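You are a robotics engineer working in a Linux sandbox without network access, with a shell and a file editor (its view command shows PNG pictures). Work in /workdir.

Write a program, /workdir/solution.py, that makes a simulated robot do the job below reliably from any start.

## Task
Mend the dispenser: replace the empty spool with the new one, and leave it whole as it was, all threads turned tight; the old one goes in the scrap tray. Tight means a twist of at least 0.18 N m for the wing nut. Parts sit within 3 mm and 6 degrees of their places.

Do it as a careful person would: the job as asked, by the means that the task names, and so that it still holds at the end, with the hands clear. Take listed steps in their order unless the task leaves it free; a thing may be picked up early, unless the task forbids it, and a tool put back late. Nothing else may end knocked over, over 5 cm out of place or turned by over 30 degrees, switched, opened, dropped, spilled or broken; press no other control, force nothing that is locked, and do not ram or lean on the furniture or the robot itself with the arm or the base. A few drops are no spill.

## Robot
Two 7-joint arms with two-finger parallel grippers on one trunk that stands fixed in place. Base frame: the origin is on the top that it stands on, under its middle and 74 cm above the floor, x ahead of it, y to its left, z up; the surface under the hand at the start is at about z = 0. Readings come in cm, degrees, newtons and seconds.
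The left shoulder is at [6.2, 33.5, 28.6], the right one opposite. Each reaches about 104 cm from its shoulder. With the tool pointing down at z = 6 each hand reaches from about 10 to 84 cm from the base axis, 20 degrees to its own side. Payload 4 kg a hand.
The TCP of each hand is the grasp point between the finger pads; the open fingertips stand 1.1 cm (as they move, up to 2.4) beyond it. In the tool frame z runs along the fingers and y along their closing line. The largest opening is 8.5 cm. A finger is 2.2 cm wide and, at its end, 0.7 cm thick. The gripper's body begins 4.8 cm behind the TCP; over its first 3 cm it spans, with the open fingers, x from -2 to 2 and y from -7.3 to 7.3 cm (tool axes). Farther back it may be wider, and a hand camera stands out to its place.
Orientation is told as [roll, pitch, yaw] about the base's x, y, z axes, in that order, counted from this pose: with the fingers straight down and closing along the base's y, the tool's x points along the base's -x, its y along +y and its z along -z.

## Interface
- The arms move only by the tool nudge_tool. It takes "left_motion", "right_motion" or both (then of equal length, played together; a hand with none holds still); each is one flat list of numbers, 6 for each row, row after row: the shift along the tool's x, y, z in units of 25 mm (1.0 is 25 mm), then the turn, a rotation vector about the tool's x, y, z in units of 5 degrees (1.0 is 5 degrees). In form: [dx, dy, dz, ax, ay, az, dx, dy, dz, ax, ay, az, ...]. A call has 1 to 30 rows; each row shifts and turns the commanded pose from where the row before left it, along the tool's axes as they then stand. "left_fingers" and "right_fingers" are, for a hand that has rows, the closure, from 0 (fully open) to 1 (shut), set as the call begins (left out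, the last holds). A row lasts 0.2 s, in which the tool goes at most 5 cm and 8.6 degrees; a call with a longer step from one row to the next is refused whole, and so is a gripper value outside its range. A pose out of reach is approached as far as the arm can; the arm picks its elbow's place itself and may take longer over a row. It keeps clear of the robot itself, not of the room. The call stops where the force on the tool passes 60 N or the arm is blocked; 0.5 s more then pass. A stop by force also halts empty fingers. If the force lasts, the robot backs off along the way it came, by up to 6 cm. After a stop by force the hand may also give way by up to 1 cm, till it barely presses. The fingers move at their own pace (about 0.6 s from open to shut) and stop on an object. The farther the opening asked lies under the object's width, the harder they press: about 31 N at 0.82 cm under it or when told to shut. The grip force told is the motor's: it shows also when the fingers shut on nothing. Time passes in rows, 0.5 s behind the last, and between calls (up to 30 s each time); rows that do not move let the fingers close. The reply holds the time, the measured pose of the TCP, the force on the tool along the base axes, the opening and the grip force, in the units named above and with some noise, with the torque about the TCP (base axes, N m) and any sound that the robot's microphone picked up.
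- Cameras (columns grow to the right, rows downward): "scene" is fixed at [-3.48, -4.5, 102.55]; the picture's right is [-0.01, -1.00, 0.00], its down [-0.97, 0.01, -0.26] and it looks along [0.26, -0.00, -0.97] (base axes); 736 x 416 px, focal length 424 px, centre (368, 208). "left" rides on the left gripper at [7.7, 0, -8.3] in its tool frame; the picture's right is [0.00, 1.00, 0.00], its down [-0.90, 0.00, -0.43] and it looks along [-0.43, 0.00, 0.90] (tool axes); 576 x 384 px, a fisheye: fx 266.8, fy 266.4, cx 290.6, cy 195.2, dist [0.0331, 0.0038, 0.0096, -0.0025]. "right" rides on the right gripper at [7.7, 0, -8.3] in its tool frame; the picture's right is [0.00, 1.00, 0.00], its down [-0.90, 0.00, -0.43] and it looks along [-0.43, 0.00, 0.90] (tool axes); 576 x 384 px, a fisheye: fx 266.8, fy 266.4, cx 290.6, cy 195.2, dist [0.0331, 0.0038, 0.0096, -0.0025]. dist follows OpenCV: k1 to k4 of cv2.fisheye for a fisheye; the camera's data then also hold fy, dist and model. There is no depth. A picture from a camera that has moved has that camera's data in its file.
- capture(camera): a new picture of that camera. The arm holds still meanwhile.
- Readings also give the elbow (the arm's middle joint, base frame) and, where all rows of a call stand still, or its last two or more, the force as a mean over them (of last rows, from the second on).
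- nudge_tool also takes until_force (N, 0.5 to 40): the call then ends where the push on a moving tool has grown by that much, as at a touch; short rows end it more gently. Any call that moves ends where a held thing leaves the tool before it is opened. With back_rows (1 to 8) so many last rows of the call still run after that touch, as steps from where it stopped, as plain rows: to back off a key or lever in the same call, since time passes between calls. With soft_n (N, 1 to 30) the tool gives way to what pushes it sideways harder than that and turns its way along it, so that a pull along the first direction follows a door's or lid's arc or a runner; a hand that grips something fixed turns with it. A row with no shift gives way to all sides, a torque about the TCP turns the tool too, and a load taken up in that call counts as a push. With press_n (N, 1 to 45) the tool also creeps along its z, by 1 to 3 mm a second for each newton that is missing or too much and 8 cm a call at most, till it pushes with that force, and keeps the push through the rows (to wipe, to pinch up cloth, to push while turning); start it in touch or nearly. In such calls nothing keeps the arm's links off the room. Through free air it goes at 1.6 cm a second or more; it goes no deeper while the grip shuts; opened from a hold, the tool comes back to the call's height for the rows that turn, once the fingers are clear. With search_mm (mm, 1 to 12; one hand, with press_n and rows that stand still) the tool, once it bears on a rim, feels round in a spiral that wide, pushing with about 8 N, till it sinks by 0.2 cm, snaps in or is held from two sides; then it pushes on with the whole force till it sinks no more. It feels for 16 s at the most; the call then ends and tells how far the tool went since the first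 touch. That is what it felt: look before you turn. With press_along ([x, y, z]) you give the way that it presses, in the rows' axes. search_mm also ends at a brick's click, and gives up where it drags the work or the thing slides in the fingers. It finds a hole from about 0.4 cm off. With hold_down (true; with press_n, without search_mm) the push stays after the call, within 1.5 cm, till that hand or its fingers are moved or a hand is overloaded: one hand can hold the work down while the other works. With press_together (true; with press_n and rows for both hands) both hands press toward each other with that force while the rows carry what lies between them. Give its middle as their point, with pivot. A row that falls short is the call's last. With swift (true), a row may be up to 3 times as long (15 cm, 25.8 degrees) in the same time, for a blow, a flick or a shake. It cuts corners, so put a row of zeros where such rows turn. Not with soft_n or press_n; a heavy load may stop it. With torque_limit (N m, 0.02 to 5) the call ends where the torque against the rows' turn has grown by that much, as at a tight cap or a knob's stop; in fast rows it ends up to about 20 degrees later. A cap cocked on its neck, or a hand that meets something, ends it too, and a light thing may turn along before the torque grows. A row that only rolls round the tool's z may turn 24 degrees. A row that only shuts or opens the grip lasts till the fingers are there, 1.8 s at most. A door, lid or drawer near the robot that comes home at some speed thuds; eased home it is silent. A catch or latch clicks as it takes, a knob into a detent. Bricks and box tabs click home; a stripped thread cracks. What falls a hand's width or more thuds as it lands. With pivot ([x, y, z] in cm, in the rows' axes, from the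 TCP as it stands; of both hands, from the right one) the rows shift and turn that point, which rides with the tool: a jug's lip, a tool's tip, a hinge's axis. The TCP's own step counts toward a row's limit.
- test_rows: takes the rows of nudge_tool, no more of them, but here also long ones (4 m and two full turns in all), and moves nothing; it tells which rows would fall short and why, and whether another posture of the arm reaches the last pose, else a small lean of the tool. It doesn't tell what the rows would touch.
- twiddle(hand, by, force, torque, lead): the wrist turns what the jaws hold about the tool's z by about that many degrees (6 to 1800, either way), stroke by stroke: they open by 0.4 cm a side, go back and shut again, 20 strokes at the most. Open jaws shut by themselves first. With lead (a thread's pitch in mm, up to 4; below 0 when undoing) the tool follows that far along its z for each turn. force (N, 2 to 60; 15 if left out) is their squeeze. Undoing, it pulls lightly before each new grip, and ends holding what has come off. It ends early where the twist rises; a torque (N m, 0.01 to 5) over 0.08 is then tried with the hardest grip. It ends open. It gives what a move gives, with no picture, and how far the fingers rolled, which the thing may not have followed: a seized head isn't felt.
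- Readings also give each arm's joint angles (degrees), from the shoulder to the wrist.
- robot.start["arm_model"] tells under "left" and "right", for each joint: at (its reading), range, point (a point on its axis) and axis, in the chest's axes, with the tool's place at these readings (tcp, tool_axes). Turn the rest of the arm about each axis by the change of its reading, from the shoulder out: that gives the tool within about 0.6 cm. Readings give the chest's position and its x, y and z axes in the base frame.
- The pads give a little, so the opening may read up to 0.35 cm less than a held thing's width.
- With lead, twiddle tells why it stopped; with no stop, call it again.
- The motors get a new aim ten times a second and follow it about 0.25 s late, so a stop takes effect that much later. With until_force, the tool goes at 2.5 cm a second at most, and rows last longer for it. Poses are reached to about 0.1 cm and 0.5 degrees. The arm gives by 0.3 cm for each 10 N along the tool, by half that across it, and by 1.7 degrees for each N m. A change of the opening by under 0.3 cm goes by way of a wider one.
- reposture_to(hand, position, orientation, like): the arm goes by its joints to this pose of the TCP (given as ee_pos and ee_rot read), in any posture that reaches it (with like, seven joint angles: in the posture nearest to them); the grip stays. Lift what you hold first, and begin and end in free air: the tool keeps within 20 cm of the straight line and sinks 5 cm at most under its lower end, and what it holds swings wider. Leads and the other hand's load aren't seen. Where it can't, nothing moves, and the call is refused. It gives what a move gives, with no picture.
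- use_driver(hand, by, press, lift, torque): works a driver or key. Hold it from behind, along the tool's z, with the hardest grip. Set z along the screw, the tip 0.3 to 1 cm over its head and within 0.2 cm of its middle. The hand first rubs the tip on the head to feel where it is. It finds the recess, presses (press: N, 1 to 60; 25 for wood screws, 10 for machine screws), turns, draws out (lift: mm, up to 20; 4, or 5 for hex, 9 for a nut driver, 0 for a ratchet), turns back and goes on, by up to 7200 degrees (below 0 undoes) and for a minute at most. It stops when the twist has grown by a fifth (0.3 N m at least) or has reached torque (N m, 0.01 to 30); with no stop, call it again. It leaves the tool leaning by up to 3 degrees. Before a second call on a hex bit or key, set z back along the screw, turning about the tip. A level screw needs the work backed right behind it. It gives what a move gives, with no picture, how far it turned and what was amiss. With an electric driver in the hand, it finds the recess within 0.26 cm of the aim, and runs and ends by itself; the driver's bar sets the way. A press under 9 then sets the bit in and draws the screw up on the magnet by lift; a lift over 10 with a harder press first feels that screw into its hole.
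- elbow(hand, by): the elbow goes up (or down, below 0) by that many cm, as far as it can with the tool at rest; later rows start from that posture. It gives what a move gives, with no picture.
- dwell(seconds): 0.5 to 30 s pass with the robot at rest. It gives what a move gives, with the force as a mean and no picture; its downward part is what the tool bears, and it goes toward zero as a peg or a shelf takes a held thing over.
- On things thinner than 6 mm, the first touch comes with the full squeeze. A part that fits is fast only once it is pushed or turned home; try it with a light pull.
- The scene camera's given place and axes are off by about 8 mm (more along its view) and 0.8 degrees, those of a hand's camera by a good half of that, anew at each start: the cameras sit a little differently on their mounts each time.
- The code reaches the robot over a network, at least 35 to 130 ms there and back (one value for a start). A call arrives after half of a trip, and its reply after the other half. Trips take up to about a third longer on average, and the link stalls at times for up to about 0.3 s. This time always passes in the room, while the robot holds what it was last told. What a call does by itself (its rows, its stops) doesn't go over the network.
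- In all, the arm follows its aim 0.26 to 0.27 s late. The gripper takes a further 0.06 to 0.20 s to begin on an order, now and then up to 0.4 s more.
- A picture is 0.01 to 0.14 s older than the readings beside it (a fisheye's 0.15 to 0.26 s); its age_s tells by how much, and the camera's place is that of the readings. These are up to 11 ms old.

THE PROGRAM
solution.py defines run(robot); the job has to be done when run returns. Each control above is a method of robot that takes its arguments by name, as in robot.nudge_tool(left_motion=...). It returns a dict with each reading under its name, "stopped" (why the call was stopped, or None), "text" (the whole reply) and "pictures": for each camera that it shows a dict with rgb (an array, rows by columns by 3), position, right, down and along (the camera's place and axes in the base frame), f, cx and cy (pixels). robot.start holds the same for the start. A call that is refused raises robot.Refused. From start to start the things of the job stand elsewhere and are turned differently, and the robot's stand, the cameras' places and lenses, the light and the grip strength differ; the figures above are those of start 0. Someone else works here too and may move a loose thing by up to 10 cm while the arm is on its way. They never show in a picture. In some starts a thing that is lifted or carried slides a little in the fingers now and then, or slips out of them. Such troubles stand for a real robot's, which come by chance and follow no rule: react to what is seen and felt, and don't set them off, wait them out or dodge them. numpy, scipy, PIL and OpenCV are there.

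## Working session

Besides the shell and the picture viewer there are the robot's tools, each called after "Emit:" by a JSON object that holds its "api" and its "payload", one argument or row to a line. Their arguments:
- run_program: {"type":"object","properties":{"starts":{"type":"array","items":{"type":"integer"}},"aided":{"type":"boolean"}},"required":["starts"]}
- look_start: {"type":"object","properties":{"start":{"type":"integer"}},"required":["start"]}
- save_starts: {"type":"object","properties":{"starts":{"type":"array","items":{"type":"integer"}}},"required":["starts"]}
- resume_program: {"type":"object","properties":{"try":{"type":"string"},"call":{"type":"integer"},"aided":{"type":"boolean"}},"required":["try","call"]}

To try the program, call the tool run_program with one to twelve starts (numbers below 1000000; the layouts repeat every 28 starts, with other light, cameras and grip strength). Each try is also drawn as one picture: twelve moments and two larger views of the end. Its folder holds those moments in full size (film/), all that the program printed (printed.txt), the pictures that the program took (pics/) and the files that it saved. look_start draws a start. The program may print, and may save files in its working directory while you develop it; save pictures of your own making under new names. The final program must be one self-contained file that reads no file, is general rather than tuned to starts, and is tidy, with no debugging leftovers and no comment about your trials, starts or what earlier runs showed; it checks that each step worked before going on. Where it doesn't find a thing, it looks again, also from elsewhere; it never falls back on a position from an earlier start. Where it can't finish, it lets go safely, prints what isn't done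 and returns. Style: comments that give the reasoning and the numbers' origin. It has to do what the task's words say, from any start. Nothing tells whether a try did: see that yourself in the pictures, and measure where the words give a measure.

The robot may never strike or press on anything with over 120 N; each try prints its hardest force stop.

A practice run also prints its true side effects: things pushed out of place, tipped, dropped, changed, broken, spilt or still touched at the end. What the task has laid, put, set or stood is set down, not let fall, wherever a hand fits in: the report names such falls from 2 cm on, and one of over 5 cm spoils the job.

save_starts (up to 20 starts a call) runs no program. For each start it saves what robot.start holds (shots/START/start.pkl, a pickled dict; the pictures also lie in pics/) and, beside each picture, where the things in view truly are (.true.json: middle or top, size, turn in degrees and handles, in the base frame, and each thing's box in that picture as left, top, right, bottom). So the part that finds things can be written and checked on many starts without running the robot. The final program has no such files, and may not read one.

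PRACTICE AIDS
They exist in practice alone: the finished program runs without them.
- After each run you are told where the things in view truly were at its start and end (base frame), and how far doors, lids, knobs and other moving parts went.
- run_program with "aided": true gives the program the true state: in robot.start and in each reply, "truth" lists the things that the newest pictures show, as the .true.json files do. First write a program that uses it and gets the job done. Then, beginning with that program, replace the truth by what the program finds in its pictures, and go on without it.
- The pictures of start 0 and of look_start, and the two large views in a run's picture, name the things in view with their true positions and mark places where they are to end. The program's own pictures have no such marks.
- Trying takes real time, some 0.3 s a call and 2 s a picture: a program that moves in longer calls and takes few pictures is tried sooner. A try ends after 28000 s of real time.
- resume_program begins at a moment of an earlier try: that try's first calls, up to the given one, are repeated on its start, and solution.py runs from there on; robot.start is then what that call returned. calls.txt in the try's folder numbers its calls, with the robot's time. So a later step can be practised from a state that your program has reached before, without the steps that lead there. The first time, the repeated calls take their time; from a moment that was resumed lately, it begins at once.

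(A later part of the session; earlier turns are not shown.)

View /tmp/m.png

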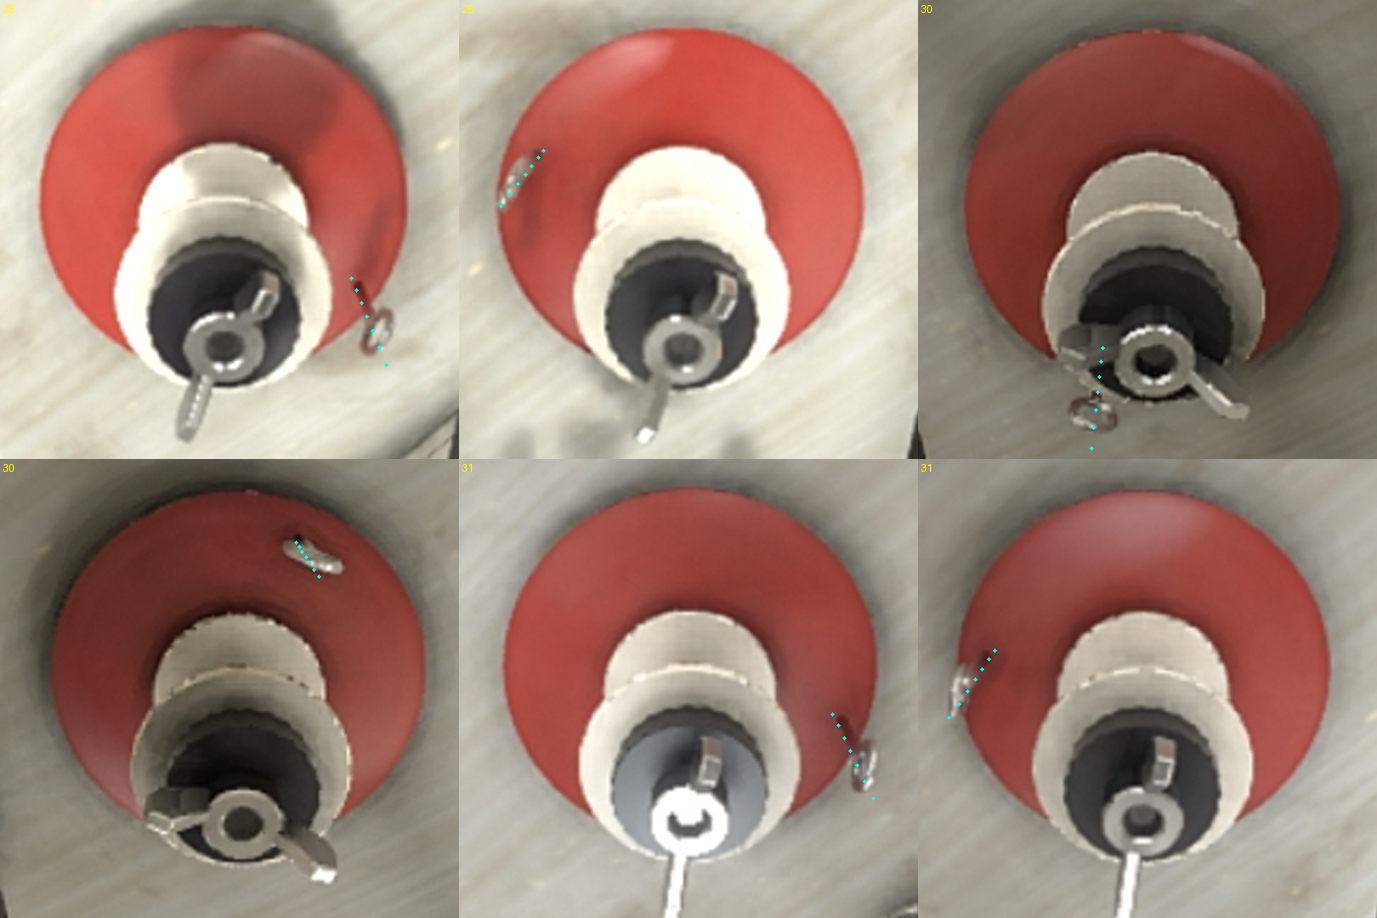

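```bash
cd /workdir && cat dev/e7.py | tail -42; tail -60 runs/011_start7/log.txt | cut -c1-215 | sed -e 's/q3,4,7[^NFDES]*//' | tail -45; cat dev/e8.py;  tail -32 runs/012_start7/log.txt | cut -c1-215
```

```text
        a.grip(0)
        by = y0 + 90 - a.pose.yaw
        a.spin(by, 0.125 * by / 360); tot += by
        if tot >= 1600:
            p = a.pose.p
            a.move(p + 0.3 * UP, still=3)
            if a.force[2] > -3: break
            a.move(p)
        a.grip(5.6)
        a.spin(-180)
    note('total', tot)
    a.go(at(c, 14), step=1); L('nut held')
    P1 = c + [-4, 14]; P2 = c + [13, 4]
    a.go(yaw=y0); L('nut held')
    a.go(at(P1, 14)); a.go(at(P1, 4)); L('nut low')
    a.move(at(P1, 2.0), step=0.2, until_force=3); L('nut touch')
    a.grip(4); a.go(at(P1, 7)); L('nut down'); a.go(at(P1, 16), gap=6.2); L('nut down')
    a.go(at(c, 16)); L('over disc')
    a.go(at(c, 10.45), step=1); a.settle(); a.grip(0); L('disc grip')
    a.go(at(c, 14), step=0.5); L('disc held')
    a.go(at(P2, 14)); a.go(at(P2, 4)); a.move(at(P2, 1.5), step=0.2, until_force=3); L('disc touch')
    a.grip(6); a.go(at(P2, 7)); L('disc down'); a.go(at(P2, 16), gap=8); L('disc down')
    a.go(at(c, 16), yw); L('over old')
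    a.go(at(c, 8.2), step=1); a.settle(); a.grip(0); L('old grip')
    a.go(at(c, 18), step=1); L('old held')
    a.go(at(tray, 18), a.yaw_for(tray, 0)); L('old held'); a.go(at(tray, 8)); a.move(at(tray, 5.5), step=0.2, until_force=3); L('old touch')
    a.grip(8); a.go(at(tray, 16)); L('old down')
    for tw in (90, -90, 0):
        a.go(at(c, 15), y0 + tw); L('bare')
    a.go(at(sp, 16), a.yaw_for(sp, 0)); L('over new'); sp = np.array(T('spool')['centre']); a.go(at(sp, 11)); L('over new')
    a.go(at(sp, 6.0), step=1); a.settle(); a.grip(0); L('new grip')
    a.go(at(sp, 17.5), step=2); L('new held')
    a.go(at(c, 16.5), yw); a.settle(); L('new over')
    a.move(at(c, 7.5), step=0.3, until_force=5); L('new in')
    a.grip(8); a.go(at(c, 16)); L('new left')
    a.go(at(P2, 16), y0, gap=6.2); a.go(at(P2, 7)); L('disc lying'); a.go(at(P2, 2.55), step=2); a.settle(); a.grip(0); L('disc grip')
    a.go(at(P2, 14)); a.go(at(c, 13)); a.settle(); L('disc over')
    a.move(at(c, 10), step=0.2, until_force=5); L('disc in')
    a.grip(6); a.go(at(c, 16)); L('disc left')
    a.go(at(P1, 16), gap=4); a.go(at(P1, 7)); L('nut lying'); a.go(at(P1, 2.7), step=2); a.settle(); a.grip(0); L('nut grip')
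    a.go(at(P1, 14)); a.go(at(c, 13.2), y0 + 90); a.settle(); L('nut over')
    a.move(at(c, 11.8), step=0.1, until_force=4); L('nut on')
   pic 33 new left 
243 r n5 g6.2  p 37.22 -6.08 15.83 e 0.12 0.12 -0.17 r -0.4 -0.5 -128.3 F -0.1 0.4 0.2 T -0.02 0.00 0.03 gap 6.19 0N 
244 r n3  p 37.08 -6.21 6.96 e -0.02 -0.01 -0.04 r -0.3 -0.4 -128.2 F 0.0 -0.6 0.5 T 0.01 0.04 0.01 gap 6.19 0N 
## disc lying
   pic 34 disc lying 
245 r n3  p 37.01 -6.21 2.53 e -0.09 -0.01 -0.02 r -0.3 -0.4 -128.2 F 0.2 0.2 0.0 T 0.02 0.01 0.04 gap 6.19 0N 
246 r n2  p 37.13 -6.13 2.53 e 0.03 0.07 -0.02 r -0.3 -0.3 -128.2 F -0.2 -0.4 0.5 T -0.02 -0.01 0.02 gap 6.19 0N 
247 r n2  p 37.17 -6.21 2.53 e 0.07 -0.01 -0.02 r -0.3 -0.3 -128.2 F 0.4 0.6 -0.2 T 0.02 0.00 0.02 gap 6.19 0N 
248 r n2  p 37.10 -6.14 2.51 e 0.00 0.06 -0.04 r -0.3 -0.3 -128.2 F -0.3 0.0 0.3 T 0.00 0.01 -0.03 gap 6.19 0N 
249 r n2  p 37.05 -6.20 2.66 e -0.05 -0.00 0.11 r -0.3 -0.3 -128.2 F -0.9 -0.4 -0.2 T 0.02 0.01 -0.01 gap 6.19 0N 
251 r n3 g0.0  p 37.05 -6.19 2.66 e -0.05 0.01 0.11 r -0.3 -0.3 -128.2 F -0.2 0.1 -0.6 T -0.01 0.02 -0.01 gap 3.6 37N 
## disc grip
   pic 35 disc grip 
253 r n4  p 37.16 -6.29 14.02 e 0.06 -0.09 0.02 r -0.3 -0.3 -128.2 F -0.9 -0.3 0.2 T 0.02 0.00 -0.02 gap 3.6 36N D(37.2 -6.3 12.0 y-92 t0)
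254 r n5  p 24.18 -10.38 13.12 e 0.08 -0.18 0.12 r -0.2 -0.2 -128.2 F -0.2 0.2 0.8 T -0.04 -0.01 0.01 gap 3.6 37N D(24.2 -10.4 11.1 y-92 t0)
255 r n2  p 24.04 -10.17 12.95 e -0.06 0.03 -0.05 r -0.3 -0.3 -128.2 F -0.8 0.2 -0.3 T 0.00 -0.02 0.00 gap 3.6 37N D(24.0 -10.2 10.9 y-92 t0)
256 r n2  p 24.18 -10.18 13.05 e 0.08 0.02 0.05 r -0.3 -0.3 -128.2 F 0.4 0.3 0.1 T -0.03 0.01 0.01 gap 3.6 36N D(24.2 -10.2 11.0 y-92 t0)
257 r n2  p 24.01 -10.20 12.95 e -0.09 0.00 -0.05 r -0.3 -0.3 -128.2 F 0.1 -0.7 -0.3 T 0.02 -0.01 0.00 gap 3.6 36N D(24.0 -10.2 10.9 y-92 t0)
258 r n2  p 24.17 -10.20 12.94 e 0.07 0.00 -0.06 r -0.3 -0.3 -128.2 F 0.2 -0.1 0.3 T 0.06 -0.05 0.01 gap 3.6 37N D(24.2 -10.2 10.9 y-92 t0)
## disc over
   pic 36 disc over D(24.3 -10.1 11.0 y-92 t0)
262 r n15 {'until_force': 5} p 24.09 -10.17 10.53 e -0.01 0.03 0.53 r -0.2 -0.3 -128.2 F 0.4 0.0 0.7 T -0.02 0.03 -0.02 gap 3.6 37N D(24.1 -10.2 8.5 y-92 t0) stopped in row 15 (right hand): the fo
## disc in
   pic 37 disc in 
264 r n3 g6.0  p 24.09 -10.17 10.52 e 0.00 0.00 -0.01 r -0.2 -0.3 -128.2 F 0.4 0.7 0.0 T -0.03 -0.01 -0.03 gap 6.03 0N 
265 r n2  p 23.98 -10.28 16.05 e -0.12 -0.08 0.05 r -0.2 -0.2 -128.2 F 0.1 -0.7 -0.5 T 0.00 0.00 0.00 gap 6.03 0N 
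## disc left
   pic 38 disc left 
267 r n5 g4.0  p 20.17 3.82 15.93 e 0.07 0.02 -0.07 r 0.0 -0.3 -128.3 F -0.7 -0.2 -0.3 T -0.01 0.00 0.02 gap 4.05 0N 
268 r n3  p 20.19 3.70 6.84 e 0.09 -0.10 -0.16 r -0.2 -0.3 -128.3 F -0.7 -0.7 -0.3 T 0.01 0.02 -0.02 gap 4.05 0N 
## nut lying
   pic 39 nut lying 
269 r n3  p 20.02 3.88 2.62 e -0.08 0.08 -0.08 r -0.2 -0.2 -128.2 F 0.9 0.4 -0.1 T -0.02 -0.02 -0.01 gap 4.05 0N 
270 r n2  p 20.11 3.79 2.76 e 0.01 -0.01 0.06 r -0.2 -0.2 -128.3 F 0.0 0.3 0.3 T -0.03 -0.01 -0.04 gap 4.05 0N 
272 r n3 g0.0  p 20.20 3.88 2.73 e 0.10 0.08 0.03 r -0.2 -0.2 -128.3 F -0.4 -0.4 0.9 T -0.04 -0.01 -0.01 gap 1.71 36N N(20.0 3.6 1.1 y53 t0)
## nut grip
   pic 40 nut grip 
274 r n4  p 20.27 3.80 14.02 e 0.17 0.00 0.02 r -0.2 -0.2 -128.3 F 0.2 -0.1 0.0 T -0.03 0.07 0.02 gap 1.71 37N N(20.1 3.6 12.4 y52 t0)
277 r n12  p 24.29 -10.36 13.27 e 0.19 -0.16 0.07 r 0.1 -0.1 -38.6 F -0.9 -0.1 -1.1 T 0.00 0.00 -0.02 gap 1.71 37N N(24.5 -10.5 11.6 y142 t0)
278 r n2  p 24.12 -10.18 13.16 e 0.02 0.02 -0.04 r 0.1 -0.2 -38.8 F -0.5 0.4 -0.8 T -0.02 0.00 -0.02 gap 1.71 37N N(24.3 -10.4 11.6 y142 t0)
## nut over
   pic 41 nut over N(24.4 -10.4 11.6 y142 t0)
280 r n14 {'until_force': 4} p 23.89 -10.04 12.49 e -0.21 0.16 0.69 r 0.0 0.0 -38.7 F -3.8 0.6 -2.5 T -0.02 0.05 0.01 gap 1.71 37N S(24.2 -10.3 5.0 y-168 t0) N(24.1 -10.2 10.9 y142 t0) stopped in r
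## nut on
   pic 42 nut on 
def run(robot):
    r = robot.dwell(seconds=0.5)
    a = Arm(robot, 'right', r)
    c = np.array([24.1, -10.2])
    y0 = a.yaw_for(c, 0)
    for i in range(14):
        by = y0 - 90 - a.pose.yaw
        ok = a.spin(by, 0.125 * by / 360, turn=15, press_n=5, torque_limit=0.12)
        if not ok: break
        if i == 0:
            p = a.pose.p; a.move(p + 0.3 * UP, still=3); a.move(p)
        a.grip(5.6)
        a.spin(180)
        a.move(at(c, a.p[2]))
        a.grip(0)
    tag('seated')
    for i in range(3):
        a.reading = robot.dwell(seconds=0.5); trace(a, [], None, {})
    for lim in (0.2, 0.1):
        a.spin(-60, turn=2, torque_limit=lim)
        for i in range(3):
            a.reading = robot.dwell(seconds=0.5); trace(a, [], None, {})
    a.grip(5.6); a.go(at(c, 15)); a.picture()
285 r n4  p 24.24 -10.35 12.45 e -0.01 -0.01 -0.30 r -0.1 0.5 141.6 F 3.3 -4.3 -4.4 T -0.16 -0.04 0.02 gap 1.74 37N q3,4,7 -5 130 -93 
286 r n1  p 24.24 -10.35 12.45 e -0.01 -0.01 0.00 r -0.1 0.5 141.5 F 3.7 -5.7 4.0 T -0.21 0.00 0.03 gap 1.74 37N q3,4,7 -5 130 -93 
288 r n3 g5.6  p 24.24 -10.35 12.45 e -0.01 -0.01 0.00 r -0.1 0.5 141.5 F -1.4 -0.1 -0.3 T -0.01 -0.01 0.02 gap 5.62 0N q3,4,7 -5 130 -93 
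292 r n8  p 24.10 -10.07 12.25 e -0.15 0.27 -0.20 r 0.4 -0.3 -38.3 F -0.9 0.0 0.2 T -0.02 -0.01 0.03 gap 5.62 0N q3,4,7 -79 128 32 
292 r n1  p 23.92 -9.85 12.05 e -0.18 0.35 -0.20 r 0.1 0.8 -38.3 F 1.1 -0.4 0.5 T 0.00 0.00 0.02 gap 5.62 0N q3,4,7 -79 128 32 
294 r n3 g0.0  p 23.84 -9.98 12.03 e -0.26 0.22 -0.22 r -0.2 0.8 -38.3 F -1.9 -1.5 2.0 T -0.08 0.04 0.00 gap 1.75 37N q3,4,7 -79 128 32 
302 r n13 {'press_n': 5, 'torque_limit': 0.12} p 24.08 -10.44 11.95 e -0.02 -0.24 -0.24 r 0.3 -0.2 141.2 F 5.3 -11.9 5.4 T -0.10 -0.10 0.00 gap 1.75 37N q3,4,7 -25 130 -104 F(23.8 -10.2 4.9 y-94 t0) S(23.8 -10.3 5.0
304 r n3 g5.6  p 24.07 -10.45 11.94 e -0.01 -0.01 -0.01 r 0.4 -0.3 141.1 F 0.9 0.8 -0.4 T -0.02 -0.01 0.03 gap 5.64 0N q3,4,7 -25 130 -104 
307 r n8  p 23.99 -9.83 11.85 e -0.09 0.61 -0.10 r 0.2 1.1 -38.4 F 0.7 -0.1 0.1 T 0.00 0.03 0.00 gap 5.64 0N q3,4,7 -88 128 23 
308 r n1  p 24.03 -9.59 11.71 e -0.07 0.61 -0.14 r 0.6 0.8 -38.5 F -0.2 0.3 1.5 T -0.04 0.00 -0.04 gap 5.64 0N q3,4,7 -87 129 22 
309 r n3 g0.0  p 23.65 -10.04 11.67 e -0.45 0.16 -0.18 r -0.2 0.6 -38.4 F -7.8 -9.6 2.6 T -0.20 0.14 -0.04 gap 1.69 37N q3,4,7 -87 129 22 F(23.8 -10.2 5.0 y-94 t0) S(23.8 -10.2 5.0 y-170 t0) N(23.8 -10.2 10.8 y142 t
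316 r n12 {'press_n': 5, 'torque_limit': 0.12} p 23.93 -10.25 11.58 e -0.17 -0.05 -0.21 r 0.4 -0.1 141.7 F 1.7 -12.3 4.2 T -0.17 -0.02 0.04 gap 1.69 36N q3,4,7 -36 129 -112 F(23.7 -10.1 5.0 y-95 t0) S(23.7 -10.2 5.0
318 r n3 g5.6  p 23.92 -10.30 11.54 e -0.01 -0.05 -0.04 r 0.3 -0.1 141.7 F 0.0 -1.2 0.6 T 0.03 -0.02 0.00 gap 5.57 0N q3,4,7 -36 130 -112 F(23.7 -10.2 4.9 y-95 t0) D(23.8 -10.2 8.5 y-95 t0) N(23.7 -10.2 10.7 y-38 t0
321 r n8  p 23.97 -9.55 11.60 e 0.04 0.70 0.02 r 0.8 0.6 -37.9 F -0.6 0.2 0.2 T -0.03 -0.02 0.00 gap 5.57 0N q3,4,7 -87 129 22 
322 r n1  p 24.13 -9.54 11.54 e 0.03 0.66 -0.06 r 1.0 0.2 -38.1 F 0.0 0.0 0.5 T -0.01 0.01 0.00 gap 5.57 0N q3,4,7 -86 129 22 
324 r n3 g0.0  p 23.72 -10.02 11.54 e -0.38 0.18 -0.06 r 0.0 0.1 -38.0 F -8.9 -10.3 5.2 T -0.20 0.14 -0.02 gap 1.66 37N q3,4,7 -87 129 22 F(23.8 -10.1 4.9 y-95 t0) S(23.8 -10.1 5.0 y-171 t0) D(23.8 -10.1 8.5 y-95 t0
332 r n13 {'press_n': 5, 'torque_limit': 0.12} p 23.91 -9.58 11.53 e -0.19 0.62 -0.01 r -0.5 0.0 163.7 F -1.0 0.1 -0.1 T -0.11 -0.04 -0.03 gap 1.71 37N q3,4,7 -43 129 -97 F(23.8 -9.5 4.9 y-100 t0) S(23.8 -9.5 5.0 y1
## seated
333 r n0  p 23.91 -9.58 11.53 e 0.00 0.00 0.00 r -0.5 0.0 163.7 F -0.5 0.8 0.8 T -0.05 0.06 -0.02 gap 1.71 37N q3,4,7 -43 129 -97 
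334 r n0  p 23.91 -9.58 11.53 e 0.00 0.00 0.00 r -0.5 0.0 163.7 F 0.1 0.7 -0.7 T -0.03 0.03 0.00 gap 1.71 37N q3,4,7 -43 129 -97 
336 r n0  p 23.91 -9.58 11.53 e 0.00 0.00 0.00 r -0.5 0.0 163.7 F 0.4 0.7 0.3 T -0.04 0.00 0.01 gap 1.71 37N q3,4,7 -43 129 -97 
344 r n30 {'torque_limit': 0.2} p 23.86 -9.63 11.52 e -0.05 -0.05 -0.01 r -0.1 -0.4 104.0 F -3.1 -2.6 1.0 T -0.24 0.08 0.06 gap 1.71 37N q3,4,7 -26 130 -144 S(23.8 -9.5 5.0 y58 t0) D(23.8 -9.5 8.5 y130 t0) N(23.8 -9
345 r n0  p 23.86 -9.63 11.52 e -0.05 -0.05 -0.01 r -0.1 -0.5 104.0 F -2.7 -1.8 1.1 T -0.23 0.04 0.10 gap 1.71 37N q3,4,7 -26 130 -144 
346 r n0  p 23.86 -9.63 11.52 e -0.05 -0.05 -0.01 r -0.1 -0.5 104.0 F -2.5 -1.9 0.5 T -0.24 0.03 0.07 gap 1.71 37N q3,4,7 -26 130 -144 
348 r n0  p 23.87 -9.63 11.52 e -0.04 -0.05 -0.01 r -0.1 -0.5 103.9 F -2.4 -2.5 0.4 T -0.24 0.06 0.05 gap 1.71 36N q3,4,7 -26 130 -144 
354 r n30 {'torque_limit': 0.1} p 23.78 -9.60 11.53 e -0.13 -0.02 0.00 r 0.3 -0.2 44.1 F -3.7 -0.3 0.9 T 0.01 0.08 0.02 gap 1.71 37N q3,4,7 24 131 -173 S(23.8 -9.6 5.0 y19 t0) D(23.8 -9.6 8.5 y91 t0) N(23.8 -9.5 10.
356 r n0  p 23.78 -9.60 11.53 e -0.13 -0.02 0.00 r 0.3 -0.2 44.1 F -4.3 -0.2 0.4 T 0.01 0.07 0.02 gap 1.71 37N q3,4,7 24 131 -173 
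357 r n0  p 23.78 -9.60 11.53 e -0.13 -0.02 0.00 r 0.3 -0.2 44.1 F -4.4 -0.7 -0.1 T 0.00 0.09 0.01 gap 1.71 37N q3,4,7 24 131 -173 
358 r n0  p 23.78 -9.60 11.53 e -0.13 -0.02 0.00 r 0.2 -0.2 44.1 F -5.4 -0.7 0.0 T 0.00 0.07 0.05 gap 1.71 37N q3,4,7 24 131 -173 
360 r n3 g5.6  p 23.78 -9.60 11.53 e -0.13 -0.02 0.00 r 0.2 -0.2 44.1 F -0.9 -0.1 0.4 T 0.00 0.00 -0.01 gap 5.61 0N q3,4,7 24 131 -174 
361 r n2  p 24.07 -10.26 15.13 e -0.03 -0.06 0.13 r 0.3 -0.3 44.1 F 0.7 0.9 0.0 T 0.00 0.02 -0.01 gap 5.61 0N q3,4,7 35 129 -174 
   pic 0 seated 
```

```bash
cd /workdir && cat dev/e10.py dev/e12.py; tail -42 runs/014_start2/log.txt | cut -c1-235 | sed -e 's/; the commanded.*//' -e 's/ r -\?0\.[0-9] -\?0\.[0-9]//'
```

```text
def run(robot):
    a = Arm(robot, 'right', robot.start); l = Arm(robot, 'left', robot.start)
    l.go(at(l.p, 38)); l.go(at((30, 40), 38))
    a.go(at(a.p, 38))
    t = true(robot.start, 'wing nut'); c = np.array(t['centre'])[:2]; fy = t['yaw']
    V = {-65: 'tipsteps', -127: 'tiplimit', -141: 'hublimit', -53: 'twiddle', -123: 'strip'}[fy]
    y0 = a.yaw_for(c, 0)
    yw = y0 + 30 + wrap(fy + (0 if V in ('hublimit', 'strip') else 90) - y0 - 30, 180)
    a.go(at(c, 30), yw); a.go(at(c, 14), gap=5.6); a.go(at(c, 11.8), step=1); a.settle()
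    def rep(n=3):
        tz = [a.read('torque')[2]]
        for i in range(n - 1):
            a.reading = robot.dwell(seconds=0.5); tz.append(a.read('torque')[2])
        note('R', V, 'hand %.0f' % wrap(a.read('ee_rot')[2] - yw), 'nut', wrap(true(a.reading, 'wing nut')['yaw'] - fy), 'foot', true(a.reading, 'dispenser foot')['yaw'] - fy, tz, a.gap, a.read('finger_force'), a.read('force'), (a.reading['stopped'] or '')[:90], 'CRACK' if 'crack' in a.reading['text'] else '')
    a.grip(0); rep()
    if V == 'tipsteps':
        for i in range(12): a.spin(-4, still=1); rep()
    if V in ('tiplimit', 'hublimit'):
        for i in range(3):
            a.spin(-75, turn=2.5, torque_limit=0.25); rep(4); a.grip(5.6); rep(1)
            a.go(yaw=yw + wrap(true(a.reading, 'wing nut')['yaw'] - fy)); a.grip(0); rep(1)
    if V == 'twiddle':
        a.reading = robot.twiddle(hand='right', by=60, force=30, torque=0.28, lead=1.25); note('R', a.reading['text'].split('\n')[-4:], a.reading['stopped']); trace(a, [], None, {}); rep()
    if V == 'strip':
        for i in range(16): a.spin(-10, press_n=40); rep(2)
    a.grip(5.6); rep(1)
def run(robot):
    note(_os.getcwd())
    a = Arm(robot, 'right', robot.start); l = Arm(robot, 'left', robot.start)
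    l.go(at(l.p, 38)); l.go(at((30, 40), 38))
    a.go(at(a.p, 38))
    t = true(robot.start, 'wing nut'); c = np.array(t['centre'])[:2]; fy = t['yaw']
    V = ['base', 'soft', 'slow', 'twtip', 'press', 'tw180', 'soft4', 'swift'][START // 28 % 8]
    note('variant', V)
    y0 = a.yaw_for(c, 0)
    yw = y0 - 90 + (fy + (90 if V == 'twtip' else 0) - y0 + 90) % 180
    a.go(at(c, 30), yw); a.go(at(c, 14), gap=5.6); a.go(at(c, 11.8), step=1); a.settle()
    def tw(**k):
        a.reading = robot.twiddle(hand='right', **k); trace(a, [], None, {}); a.resync()
    if V == 'twtip':
        for i in range(3): tw(by=-360, force=15, lead=-1.25)
        return
    z = 11.8
    for i in range(7):
        a.grip(0)
        by = y0 + 90 - a.pose.yaw; rise = 0.125 * by / 360; z += rise
        if V == 'base': a.spin(by, rise)
        if V == 'swift': a.spin(by, rise, turn=24, swift=True)
        if V == 'soft': a.spin(by, rise, soft_n=2)
        if V == 'soft4': a.spin(by, 0, soft_n=4)
        if V == 'slow': a.spin(by, rise, turn=10)
        if V == 'press': a.spin(by, 0, press_n=5)
        if V == 'tw180': tw(by=-by, force=25, lead=-1.25)
        a.grip(5.6); a.resync()
        a.spin(y0 - 90 - a.pose.yaw)
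        a.resync(); a.go(at(c, z), y0 - 90, 0)
1 l n2  p 39.43 23.77 38.03 e 0.07 -0.01 0.03 0.0 F 0.8 -0.3 0.1 T 0.03 -0.03 -0.02 gap 8.53 0N q3,4,7 -30 88 162 F(27.1 3.1 4.9 y-141 t0) S(41.8 -21.9 2.9 y-97 t0) D(27.1 3.1 8.5 y-141 t0) N(27.1 3.1 10.2 y-141 t0) E(27.1 3
5 l n7  p 30.05 40.06 38.01 e 0.05 0.06 0.01 0.0 F -0.5 0.2 0.2 T 0.01 -0.01 0.02 gap 8.53 0N q3,4,7 -123 100 149 
6 r n2  p 43.88 -13.82 38.07 e 0.00 -0.05 0.07 0.0 F -0.6 -0.1 -0.2 T 0.04 0.00 0.02 gap 8.5 0N q3,4,7 -35 74 144 
10 r n18  p 26.97 3.05 30.09 e -0.13 -0.05 0.09 -141.1 F -0.1 0.7 0.3 T 0.00 0.00 -0.01 gap 8.5 0N q3,4,7 -17 89 -26 
12 r n5 g5.6  p 27.09 3.09 13.99 e -0.01 -0.01 -0.01 -140.9 F 0.5 -0.5 -0.3 T 0.04 -0.02 0.02 gap 5.65 0N q3,4,7 -15 106 -29 
13 r n3  p 27.07 3.12 11.92 e -0.03 0.02 0.12 -140.9 F -0.8 0.2 0.1 T 0.02 0.04 0.02 gap 5.59 0N q3,4,7 -14 107 -30 
14 r n2  p 27.06 3.11 11.81 e -0.04 0.01 0.01 -140.9 F 0.3 -0.1 0.3 T 0.03 0.03 0.00 gap 5.59 0N q3,4,7 -14 107 -30 
16 r n3 g0.0  p 27.09 3.08 11.81 e -0.01 -0.02 0.01 -141.0 F 1.0 -1.0 0.2 T 0.00 0.03 -0.01 gap 1.71 35N q3,4,7 -14 107 -30 
R hublimit hand 0 nut 0.0 foot 0.0 [-0.01, -0.01, 0.01] 1.71 34.8 [-0.4, -0.5, -0.5]  
21 r n30 {'torque_limit': 0.25} p 27.09 3.08 11.81 e -0.01 -0.02 0.01 -153.3 F -0.2 -0.6 0.2 T 0.01 -0.01 -0.08 gap 1.71 34N q3,4,7 -11 107 -40 N(27.1 3.1 10.2 y-151 t0) stopped in row 6 (right hand): the torque grew by the
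R hublimit hand -12 nut -10.0 foot 0.0 [-0.08, -0.08, 0.03, -0.01] 1.71 34.8 [-0.5, 0.4, 0.5]  
26 r n3 g5.6  p 27.09 3.08 11.80 e 0.00 0.00 -0.01 -153.1 F 0.3 -0.1 1.0 T 0.00 0.01 -0.02 gap 5.62 0N q3,4,7 -11 107 -40 
R hublimit hand -12 nut -10.0 foot 0.0 [-0.02] 5.62 0.1 [0.3, -0.1, 1.0]  
26 r n1  p 27.09 3.09 11.81 e 0.00 0.01 -0.00 -150.9 F 0.2 -0.9 -0.2 T -0.02 0.01 0.02 gap 5.62 0N q3,4,7 -12 107 -38 
28 r n3 g0.0  p 27.09 3.08 11.80 e 0.00 0.00 -0.01 -150.9 F -0.9 -0.4 0.1 T -0.03 0.01 -0.03 gap 1.74 35N q3,4,7 -12 107 -38 
R hublimit hand -10 nut -10.0 foot 0.0 [-0.03] 1.74 35.0 [-0.9, -0.4, 0.1]  
29 r n30 {'torque_limit': 0.25} p 27.06 3.07 11.80 e -0.03 -0.01 -0.01 -155.0 F 0.1 -0.3 0.7 T -0.10 -0.03 -0.11 gap 1.74 35N q3,4,7 -10 107 -41 N(27.1 3.1 10.2 y-153 t0) stopped in row 3 (right hand): the torque grew by the
R hublimit hand -14 nut -12.0 foot 0.0 [-0.11, 0.0, -0.07, -0.04] 1.74 34.6 [-1.0, -1.3, -0.7]  
34 r n3 g5.6  p 27.07 3.07 11.79 e 0.01 0.00 -0.01 -154.8 F 0.2 0.2 0.8 T -0.01 0.03 0.00 gap 5.63 0N q3,4,7 -11 108 -41 
R hublimit hand -14 nut -12.0 foot 0.0 [0.0] 5.63 0.0 [0.2, 0.2, 0.8]  
35 r n1  p 27.09 3.06 11.80 e 0.03 -0.01 0.00 -152.7 F -0.4 -0.1 -0.8 T -0.01 0.02 0.00 gap 5.63 0N q3,4,7 -11 107 -39 
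37 r n3 g0.0  p 27.07 3.07 11.78 e 0.01 -0.00 -0.02 -152.7 F -0.1 0.5 0.2 T -0.02 -0.02 0.03 gap 1.73 35N q3,4,7 -11 107 -39 
R hublimit hand -12 nut -12.0 foot 0.0 [0.03] 1.73 34.8 [-0.1, 0.5, 0.2]  
38 r n30 {'torque_limit': 0.25} p 27.05 3.06 11.78 e -0.01 -0.01 -0.02 -155.3 F 0.4 -0.1 0.3 T 0.02 0.01 -0.07 gap 1.73 34N q3,4,7 -10 108 -42  stopped in row 3 (right hand): the torque grew by the amount asked; the command
R hublimit hand -14 nut -12.0 foot 0.0 [-0.07, -0.1, 0.04, 0.0] 1.73 34.6 [-0.6, -0.5, -0.5]  
42 r n3 g5.6  p 27.05 3.06 11.78 e 0.00 0.00 0.00 -155.1 F -0.9 -0.5 -0.1 T 0.00 -0.02 -0.01 gap 5.64 0N q3,4,7 -10 108 -41 
R hublimit hand -14 nut -12.0 foot 0.0 [-0.01] 5.64 0.0 [-0.9, -0.5, -0.1]  
43 r n1  p 27.06 3.06 11.78 e 0.01 -0.00 -0.00 -152.8 F 0.0 -0.7 0.2 T 0.04 0.00 -0.03 gap 5.64 0N q3,4,7 -11 108 -39 
45 r n3 g0.0  p 27.05 3.06 11.77 e 0.00 -0.00 -0.01 -152.8 F 0.1 0.2 0.5 T -0.02 -0.02 0.01 gap 1.71 34N q3,4,7 -11 108 -39 
R hublimit hand -12 nut -12.0 foot 0.0 [0.01] 1.71 34.5 [0.1, 0.2, 0.5]  
46 r n3 g5.6  p 27.05 3.06 11.77 e 0.00 -0.00 -0.01 -152.8 F 0.3 0.3 0.7 T -0.01 0.03 0.00 gap 5.63 0N q3,4,7 -11 108 -39 
R hublimit hand -12 nut -12.0 foot 0.0 [0.0] 5.63 0.0 [0.3, 0.3, 0.7]  
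```

```bash
cd /workdir && for d in runs/014_*; do echo $d; grep "^R" $d/log.txt | cut -c1-150; done; for d in runs/016_start65 runs/016_start37; do head -3 $d/log.txt | tail -2| cut -c1-100; tail -16 $d/log.txt | cut -c1-200; done
```

```text
runs/014_start0
R tipsteps hand 0 nut 0.0 foot 0.0 [-0.02, -0.04, 0.03] 4.36 30.5 [-0.5, 3.8, 0.1]  
R tipsteps hand -4 nut -4.0 foot 0.0 [0.09, 0.03, 0.06] 4.36 30.6 [-0.8, 2.8, 0.6]  
R tipsteps hand -8 nut -8.0 foot 0.0 [0.1, 0.02, 0.12] 4.36 31.2 [0.7, 0.0, 0.0]  
R tipsteps hand -12 nut -12.0 foot 0.0 [0.27, 0.16, 0.08] 4.36 30.9 [-0.4, -0.9, 0.4]  
R tipsteps hand -16 nut -16.0 foot 0.0 [0.29, 0.15, 0.1] 4.36 30.8 [-0.7, -1.4, 2.5]  
R tipsteps hand -20 nut -18.0 foot 0.0 [0.28, 0.2, 0.16] 4.4 30.8 [0.0, 1.0, -0.1]  
R tipsteps hand -24 nut -18.0 foot 0.0 [0.26, 0.25, 0.17] 4.38 29.7 [-0.3, 2.6, 3.0]  
R tipsteps hand -28 nut -18.0 foot 0.0 [0.14, 0.08, 0.11] 4.38 29.3 [-1.1, 0.0, 1.2]  
R tipsteps hand -32 nut -18.0 foot 0.0 [0.13, 0.08, 0.11] 4.33 28.4 [-0.8, 2.8, -0.6]  
R tipsteps hand -36 nut -18.0 foot 0.0 [0.04, -0.03, -0.07] 4.24 25.7 [0.1, 0.1, -0.2]  
R tipsteps hand -40 nut -18.0 foot 0.0 [-0.05, -0.11, -0.08] 4.17 30.0 [-0.6, 1.2, 0.9]  
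R tipsteps hand -44 nut -17.0 foot 0.0 [-0.14, -0.24, -0.24] 4.05 26.2 [-0.8, 0.0, 1.0]  
R tipsteps hand -48 nut 14.0 foot 0.0 [-0.04, -0.09, 0.03] 1.76 30.8 [2.1, 1.4, -0.2]  
R tipsteps hand -48 nut 14.0 foot 0.0 [-0.02] 5.66 0.1 [-1.0, 0.7, -0.1]  
runs/014_start1
R tiplimit hand -0 nut 0.0 foot 0.0 [-0.04, 0.02, -0.01] 4.37 31.8 [-0.7, 0.5, 0.6]  
R tiplimit hand -10 nut -10.0 foot 0.0 [-0.17, -0.08, 0.02, 0.03] 4.37 31.7 [0.3, -1.0, 0.5]  
R tiplimit hand -10 nut -10.0 foot 0.0 [-0.03] 5.66 0.0 [0.1, 0.3, -0.6]  
R tiplimit hand -10 nut -10.0 foot 0.0 [0.01] 4.35 31.6 [0.1, 0.3, -0.2]  
R tiplimit hand -11 nut -11.0 foot 0.0 [-0.2, -0.08, -0.01, 0.02] 4.35 32.3 [0.3, 0.0, 0.3]  
R tiplimit hand -11 nut -11.0 foot 0.0 [-0.02] 5.63 0.2 [0.5, 0.7, 0.3]  
R tiplimit hand -11 nut -11.0 foot 0.0 [-0.01] 4.35 31.4 [-0.6, -0.4, 1.0]  
R tiplimit hand -12 nut -13.0 foot 0.0 [-0.23, -0.12, -0.03, -0.06] 4.35 31.6 [1.1, 0.9, 0.7]  
R tiplimit hand -12 nut -13.0 foot 0.0 [0.03] 5.62 0.1 [-0.1, -0.2, -0.4]  
R tiplimit hand -12 nut -13.0 foot 0.0 [0.0] 4.36 31.2 [-0.5, -1.1, -0.1]  
R tiplimit hand -12 nut -13.0 foot 0.0 [-0.01] 5.66 0.2 [0.4, -0.5, 0.4]  
runs/014_start2
R hublimit hand 0 nut 0.0 foot 0.0 [-0.01, -0.01, 0.01] 1.71 34.8 [-0.4, -0.5, -0.5]  
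R hublimit hand -12 nut -10.0 foot 0.0 [-0.08, -0.08, 0.03, -0.01] 1.71 34.8 [-0.5, 0.4, 0.5]  
R hublimit hand -12 nut -10.0 foot 0.0 [-0.02] 5.62 0.1 [0.3, -0.1, 1.0]  
R hublimit hand -10 nut -10.0 foot 0.0 [-0.03] 1.74 35.0 [-0.9, -0.4, 0.1]  
R hublimit hand -14 nut -12.0 foot 0.0 [-0.11, 0.0, -0.07, -0.04] 1.74 34.6 [-1.0, -1.3, -0.7]  
R hublimit hand -14 nut -12.0 foot 0.0 [0.0] 5.63 0.0 [0.2, 0.2, 0.8]  
R hublimit hand -12 nut -12.0 foot 0.0 [0.03] 1.73 34.8 [-0.1, 0.5, 0.2]  
R hublimit hand -14 nut -12.0 foot 0.0 [-0.07, -0.1, 0.04, 0.0] 1.73 34.6 [-0.6, -0.5, -0.5]  
R hublimit hand -14 nut -12.0 foot 0.0 [-0.01] 5.64 0.0 [-0.9, -0.5, -0.1]  
R hublimit hand -12 nut -12.0 foot 0.0 [0.01] 1.71 34.5 [0.1, 0.2, 0.5]  
R hublimit hand -12 nut -12.0 foot 0.0 [0.0] 5.63 0.0 [0.3, 0.3, 0.7]  
runs/014_start3
R twiddle hand 0 nut 0.0 foot 0.0 [0.02, 0.03, 0.03] 4.34 31.2 [-2.3, 1.1, 3.2]  
R ['chest axes: [[1.0, 0.0, 0.0], [0.0, 1.0, 0.0], [0.0, 0.0, 1.0]]', 'fingers rolled: 10.0', 'strokes: 2', 'stopped: the twist at the wrist rose to t
R twiddle hand -16 nut -17.0 foot 0.0 [0.01, 0.0, -0.01] 6.43 0.1 [0.5, -0.8, 0.0]  
R twiddle hand -16 nut -17.0 foot 0.0 [0.01] 5.63 0.0 [-0.8, -0.6, 0.1]  
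runs/014_start4
R strip hand -0 nut 0.0 foot 0.0 [-0.01, -0.01, 0.03] 1.75 35.3 [1.2, 0.7, 0.3]  
R strip hand -10 nut -6.0 foot 0.0 [0.19, 0.06] 1.75 34.4 [0.8, -3.4, 13.7]  
R strip hand -20 nut -13.0 foot 0.0 [0.3, 0.19] 1.75 34.9 [0.1, -6.1, 27.5]  
R strip hand -29 nut -23.0 foot 0.0 [0.41, 0.38] 1.75 34.8 [-1.3, -9.2, 38.9]  
R strip hand -39 nut -30.0 foot 0.0 [0.47, 0.5] 1.75 35.1 [-0.3, -11.7, 39.3]  
R strip hand -49 nut -34.0 foot 0.0 [0.38, 0.3] 1.81 34.4 [-0.7, -10.6, 40.8]  
R strip hand -60 nut -34.0 foot 0.0 [0.44, 0.43] 1.76 34.8 [0.5, -11.0, 39.4]  
R strip hand -69 nut -42.0 foot 0.0 [0.54, 0.51] 1.82 35.3 [0.5, -12.6, 40.9]  
R strip hand -79 nut -51.0 foot 0.0 [0.55, 0.5] 1.82 35.2 [0.7, -12.3, 38.9]  
R strip hand -89 nut -59.0 foot 0.0 [0.63, 0.55] 1.82 34.8 [-1.3, -12.5, 41.3]  
R strip hand -99 nut -67.0 foot 0.0 [0.59, 0.56] 1.82 34.7 [-2.4, -12.2, 41.5]  
R strip hand -109 nut -77.0 foot 0.0 [0.68, 0.62] 1.82 35.2 [-2.7, -11.5, 40.9]  
R strip hand -119 nut -87.0 foot 0.0 [0.71, 0.63] 1.82 34.7 [-3.7, -9.6, 38.7]  
R strip hand -129 nut -96.0 foot 0.0 [0.97, 0.77] 1.82 35.1 [-2.9, -10.4, 41.9]  
R strip hand -139 nut -106.0 foot 0.0 [0.85, 0.73] 1.82 34.6 [-3.7, -10.1, 39.2]  
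R strip hand -148 nut -116.0 foot 0.0 [0.88, 0.85] 1.8 34.8 [-3.4, -9.8, 40.0]  
R strip hand -158 nut -125.0 foot 0.0 [0.98, 0.97] 1.85 35.3 [-3.0, -10.1, 39.8]  
R strip hand -158 nut -126.0 foot -1.0 [0.03] 5.68 0.1 [0.1, 0.5, -0.2]  
1 l n1  p 36.07 10.73 38.10 e 0.01 0.00 0.10 r -0.1 -0.1 0.0 F 0.5 -0.3 0.2 T 0.02 0.01 0.02 gap 8.5
5 l n11  p 30.01 39.88 38.03 e 0.01 -0.12 0.03 r -0.2 -0.1 -0.1 F -0.1 0.0 0.4 T 0.02 -0.01 -0.02 ga
60 r n1  p 20.79 -6.00 12.08 e -0.01 0.00 0.05 r 0.0 -0.1 151.2 F 0.0 -0.2 -0.4 T -0.01 -0.01 0.00 gap 5.64 0N q3,4,7 85 129 -30 
61 r n3 g0.0  p 20.78 -6.00 12.07 e -0.02 0.00 0.04 r 0.0 -0.1 151.2 F 0.8 0.6 -0.7 T -0.02 0.04 -0.01 gap 1.72 32N q3,4,7 85 129 -30 
66 r n18  p 20.88 -6.06 12.13 e 0.08 -0.06 0.04 r 0.0 -0.2 -28.4 F 2.1 -3.4 -0.3 T 0.01 -0.01 -0.01 gap 1.72 32N q3,4,7 36 128 111 N(20.8 -6.0 10.5 y-28 t0)
67 r n3 g5.6  p 20.81 -5.99 12.15 e 0.01 0.01 0.06 r 0.0 -0.2 -28.4 F -0.4 0.0 0.2 T 0.02 -0.01 -0.02 gap 5.66 0N q3,4,7 36 128 111 
71 r n8  p 20.79 -6.09 12.12 e -0.02 -0.10 -0.03 r 0.0 0.1 150.9 F -0.1 -0.4 0.1 T 0.01 0.01 0.01 gap 5.66 0N q3,4,7 86 129 -30 
72 r n1  p 20.81 -5.94 12.11 e 0.01 0.06 0.02 r 0.0 0.1 151.5 F -1.0 -0.1 0.0 T -0.02 0.01 0.04 gap 5.66 0N q3,4,7 85 129 -30 
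74 r n3 g0.0  p 20.78 -5.99 12.11 e -0.02 0.01 0.02 r 0.1 0.0 151.5 F -1.4 -2.7 0.2 T -0.01 0.00 0.00 gap 1.7 32N q3,4,7 86 129 -30 
78 r n18  p 20.89 -6.05 12.13 e 0.09 -0.05 -0.03 r -0.2 0.1 -28.5 F 1.0 -4.9 2.8 T -0.06 -0.01 -0.07 gap 1.7 32N q3,4,7 35 128 111 N(20.8 -6.0 10.5 y151 t0)
80 r n3 g5.6  p 20.89 -6.05 12.13 e 0.09 -0.05 -0.03 r -0.2 0.2 -28.4 F -0.2 -0.3 0.2 T 0.00 0.01 -0.07 gap 5.64 0N q3,4,7 35 128 111 
83 r n8  p 20.79 -5.91 12.08 e -0.10 0.14 -0.05 r 0.2 0.0 151.2 F -0.2 0.2 0.1 T -0.03 0.02 -0.01 gap 5.64 0N q3,4,7 86 129 -30 
84 r n1  p 20.86 -5.99 12.16 e 0.06 0.01 0.00 r 0.0 0.0 151.2 F -0.4 -0.3 -0.4 T -0.01 0.00 -0.01 gap 5.64 0N q3,4,7 86 129 -30 
86 r n3 g0.0  p 20.82 -6.04 12.15 e 0.02 -0.04 -0.01 r -0.1 0.0 151.2 F 0.4 0.9 0.0 T 0.03 -0.02 -0.01 gap 1.69 32N q3,4,7 86 129 -30 
90 r n18  p 20.86 -6.06 12.21 e 0.06 -0.06 -0.01 r 0.2 0.2 -28.5 F -0.7 -1.5 2.6 T -0.05 0.00 -0.02 gap 1.69 32N q3,4,7 35 128 111 N(20.8 -6.0 10.6 y-29 t0)
92 r n3 g5.6  p 20.85 -6.04 12.08 e 0.05 -0.04 -0.14 r 0.2 0.2 -28.8 F -0.4 0.4 -1.4 T 0.01 -0.02 -0.04 gap 5.65 0N q3,4,7 35 128 111 N(20.8 -6.0 10.6 y-28 t0)
95 r n8  p 20.83 -6.03 12.12 e -0.02 0.01 0.04 r -0.4 0.0 151.2 F -0.6 -0.3 0.7 T -0.01 -0.01 0.00 gap 5.65 0N q3,4,7 86 129 -30 
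96 r n1  p 20.78 -6.00 12.24 e -0.02 0.00 0.02 r 0.1 -0.1 151.3 F -0.3 -1.2 -0.1 T -0.01 0.00 -0.03 gap 5.65 0N q3,4,7 86 129 -30 
1 l n1  p 36.56 8.93 38.20 e 0.01 0.01 0.20 r -0.1 0.0 0.0 F 0.2 -1.0 -1.0 T -0.01 0.00 0.00 gap 8.5
5 l n12  p 29.89 40.25 37.84 e -0.11 0.25 -0.16 r -0.1 -0.1 0.0 F -1.3 -0.2 0.1 T -0.01 -0.02 0.00 g
65 r n1  p 20.78 -6.07 12.05 e -0.02 -0.07 0.02 r -0.2 -0.1 151.5 F 0.3 -0.4 0.6 T -0.01 -0.04 -0.02 gap 5.64 0N q3,4,7 86 129 -29 
67 r n3 g0.0  p 20.77 -5.98 12.07 e -0.03 0.02 0.04 r 0.0 -0.3 151.5 F 1.4 1.7 -0.7 T 0.04 -0.02 -0.02 gap 1.73 33N q3,4,7 86 129 -29 
72 r n8 {'soft_n': 2} p 20.91 -6.08 12.11 e 0.11 -0.08 0.02 r 0.1 0.0 -28.4 F 2.5 1.4 -0.2 T -0.05 0.01 -0.04 gap 1.73 34N q3,4,7 29 128 107 N(20.8 -6.0 10.5 y-29 t0)
74 r n3 g5.6  p 20.82 -6.12 12.12 e 0.02 -0.12 0.03 r 0.1 0.0 -28.4 F 0.1 1.1 -0.4 T 0.01 -0.01 0.02 gap 5.63 0N q3,4,7 29 128 107 
77 r n8  p 20.85 -6.11 12.13 e 0.03 0.01 0.01 r -0.3 0.1 150.7 F 0.3 0.0 -0.2 T 0.02 -0.03 0.03 gap 5.63 0N q3,4,7 85 129 -30 
78 r n1  p 20.77 -5.99 12.11 e -0.03 0.01 0.02 r 0.2 -0.2 151.4 F 0.0 -0.5 0.3 T 0.01 0.00 0.01 gap 5.63 0N q3,4,7 85 129 -30 
80 r n3 g0.0  p 20.76 -5.99 12.10 e -0.04 0.01 0.01 r 0.2 -0.2 151.4 F -0.6 0.0 0.5 T 0.02 -0.03 0.01 gap 1.73 34N q3,4,7 85 129 -30 
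85 r n8 {'soft_n': 2} p 20.92 -6.05 12.18 e 0.12 -0.05 0.02 r 0.0 0.0 -28.1 F 2.0 0.3 -1.8 T 0.06 -0.06 -0.05 gap 1.73 34N q3,4,7 28 128 107 N(20.8 -6.0 10.6 y151 t0)
86 r n3 g5.6  p 20.85 -6.14 12.28 e 0.05 -0.14 0.12 r 0.0 0.0 -28.5 F -0.3 -1.1 0.0 T 0.01 0.01 0.00 gap 5.63 0N q3,4,7 28 128 106 N(20.8 -6.0 10.5 y151 t0)
89 r n8  p 20.86 -6.12 12.27 e 0.01 0.02 -0.01 r 0.1 0.1 151.2 F -0.8 -0.3 0.3 T -0.01 -0.03 0.00 gap 5.63 0N q3,4,7 85 129 -31 
90 r n1  p 20.67 -5.95 12.15 e -0.13 0.05 -0.01 r -0.1 -0.3 151.4 F 0.4 0.2 -0.4 T 0.02 0.00 -0.01 gap 5.63 0N q3,4,7 84 129 -31 
92 r n3 g0.0  p 20.67 -5.94 12.15 e -0.13 0.06 -0.01 r -0.1 -0.3 151.4 F 0.1 0.6 -0.6 T 0.02 0.01 0.06 gap 1.73 33N q3,4,7 84 129 -31 
97 r n8 {'soft_n': 2} p 20.99 -6.10 12.22 e 0.19 -0.10 0.00 r 0.5 -0.2 -28.3 F 3.8 1.4 -0.3 T -0.04 -0.01 0.01 gap 1.73 34N q3,4,7 27 128 106 N(20.8 -6.0 10.6 y-29 t0)
99 r n3 g5.6  p 20.90 -6.17 12.33 e 0.10 -0.17 0.11 r 0.0 0.0 -28.3 F 0.6 -0.7 -0.1 T 0.02 0.00 0.01 gap 5.67 0N q3,4,7 27 128 106 
102 r n8  p 21.03 -6.10 12.25 e 0.13 0.07 -0.08 r -0.3 0.1 151.0 F -0.1 0.7 -0.5 T 0.03 -0.01 0.03 gap 5.67 0N q3,4,7 82 129 -33 
102 r n1  p 20.73 -6.13 12.25 e -0.07 -0.13 0.03 r 0.2 -0.2 151.2 F -0.2 -0.1 -0.1 T -0.02 -0.03 0.01 gap 5.67 0N q3,4,7 82 129 -33 
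```

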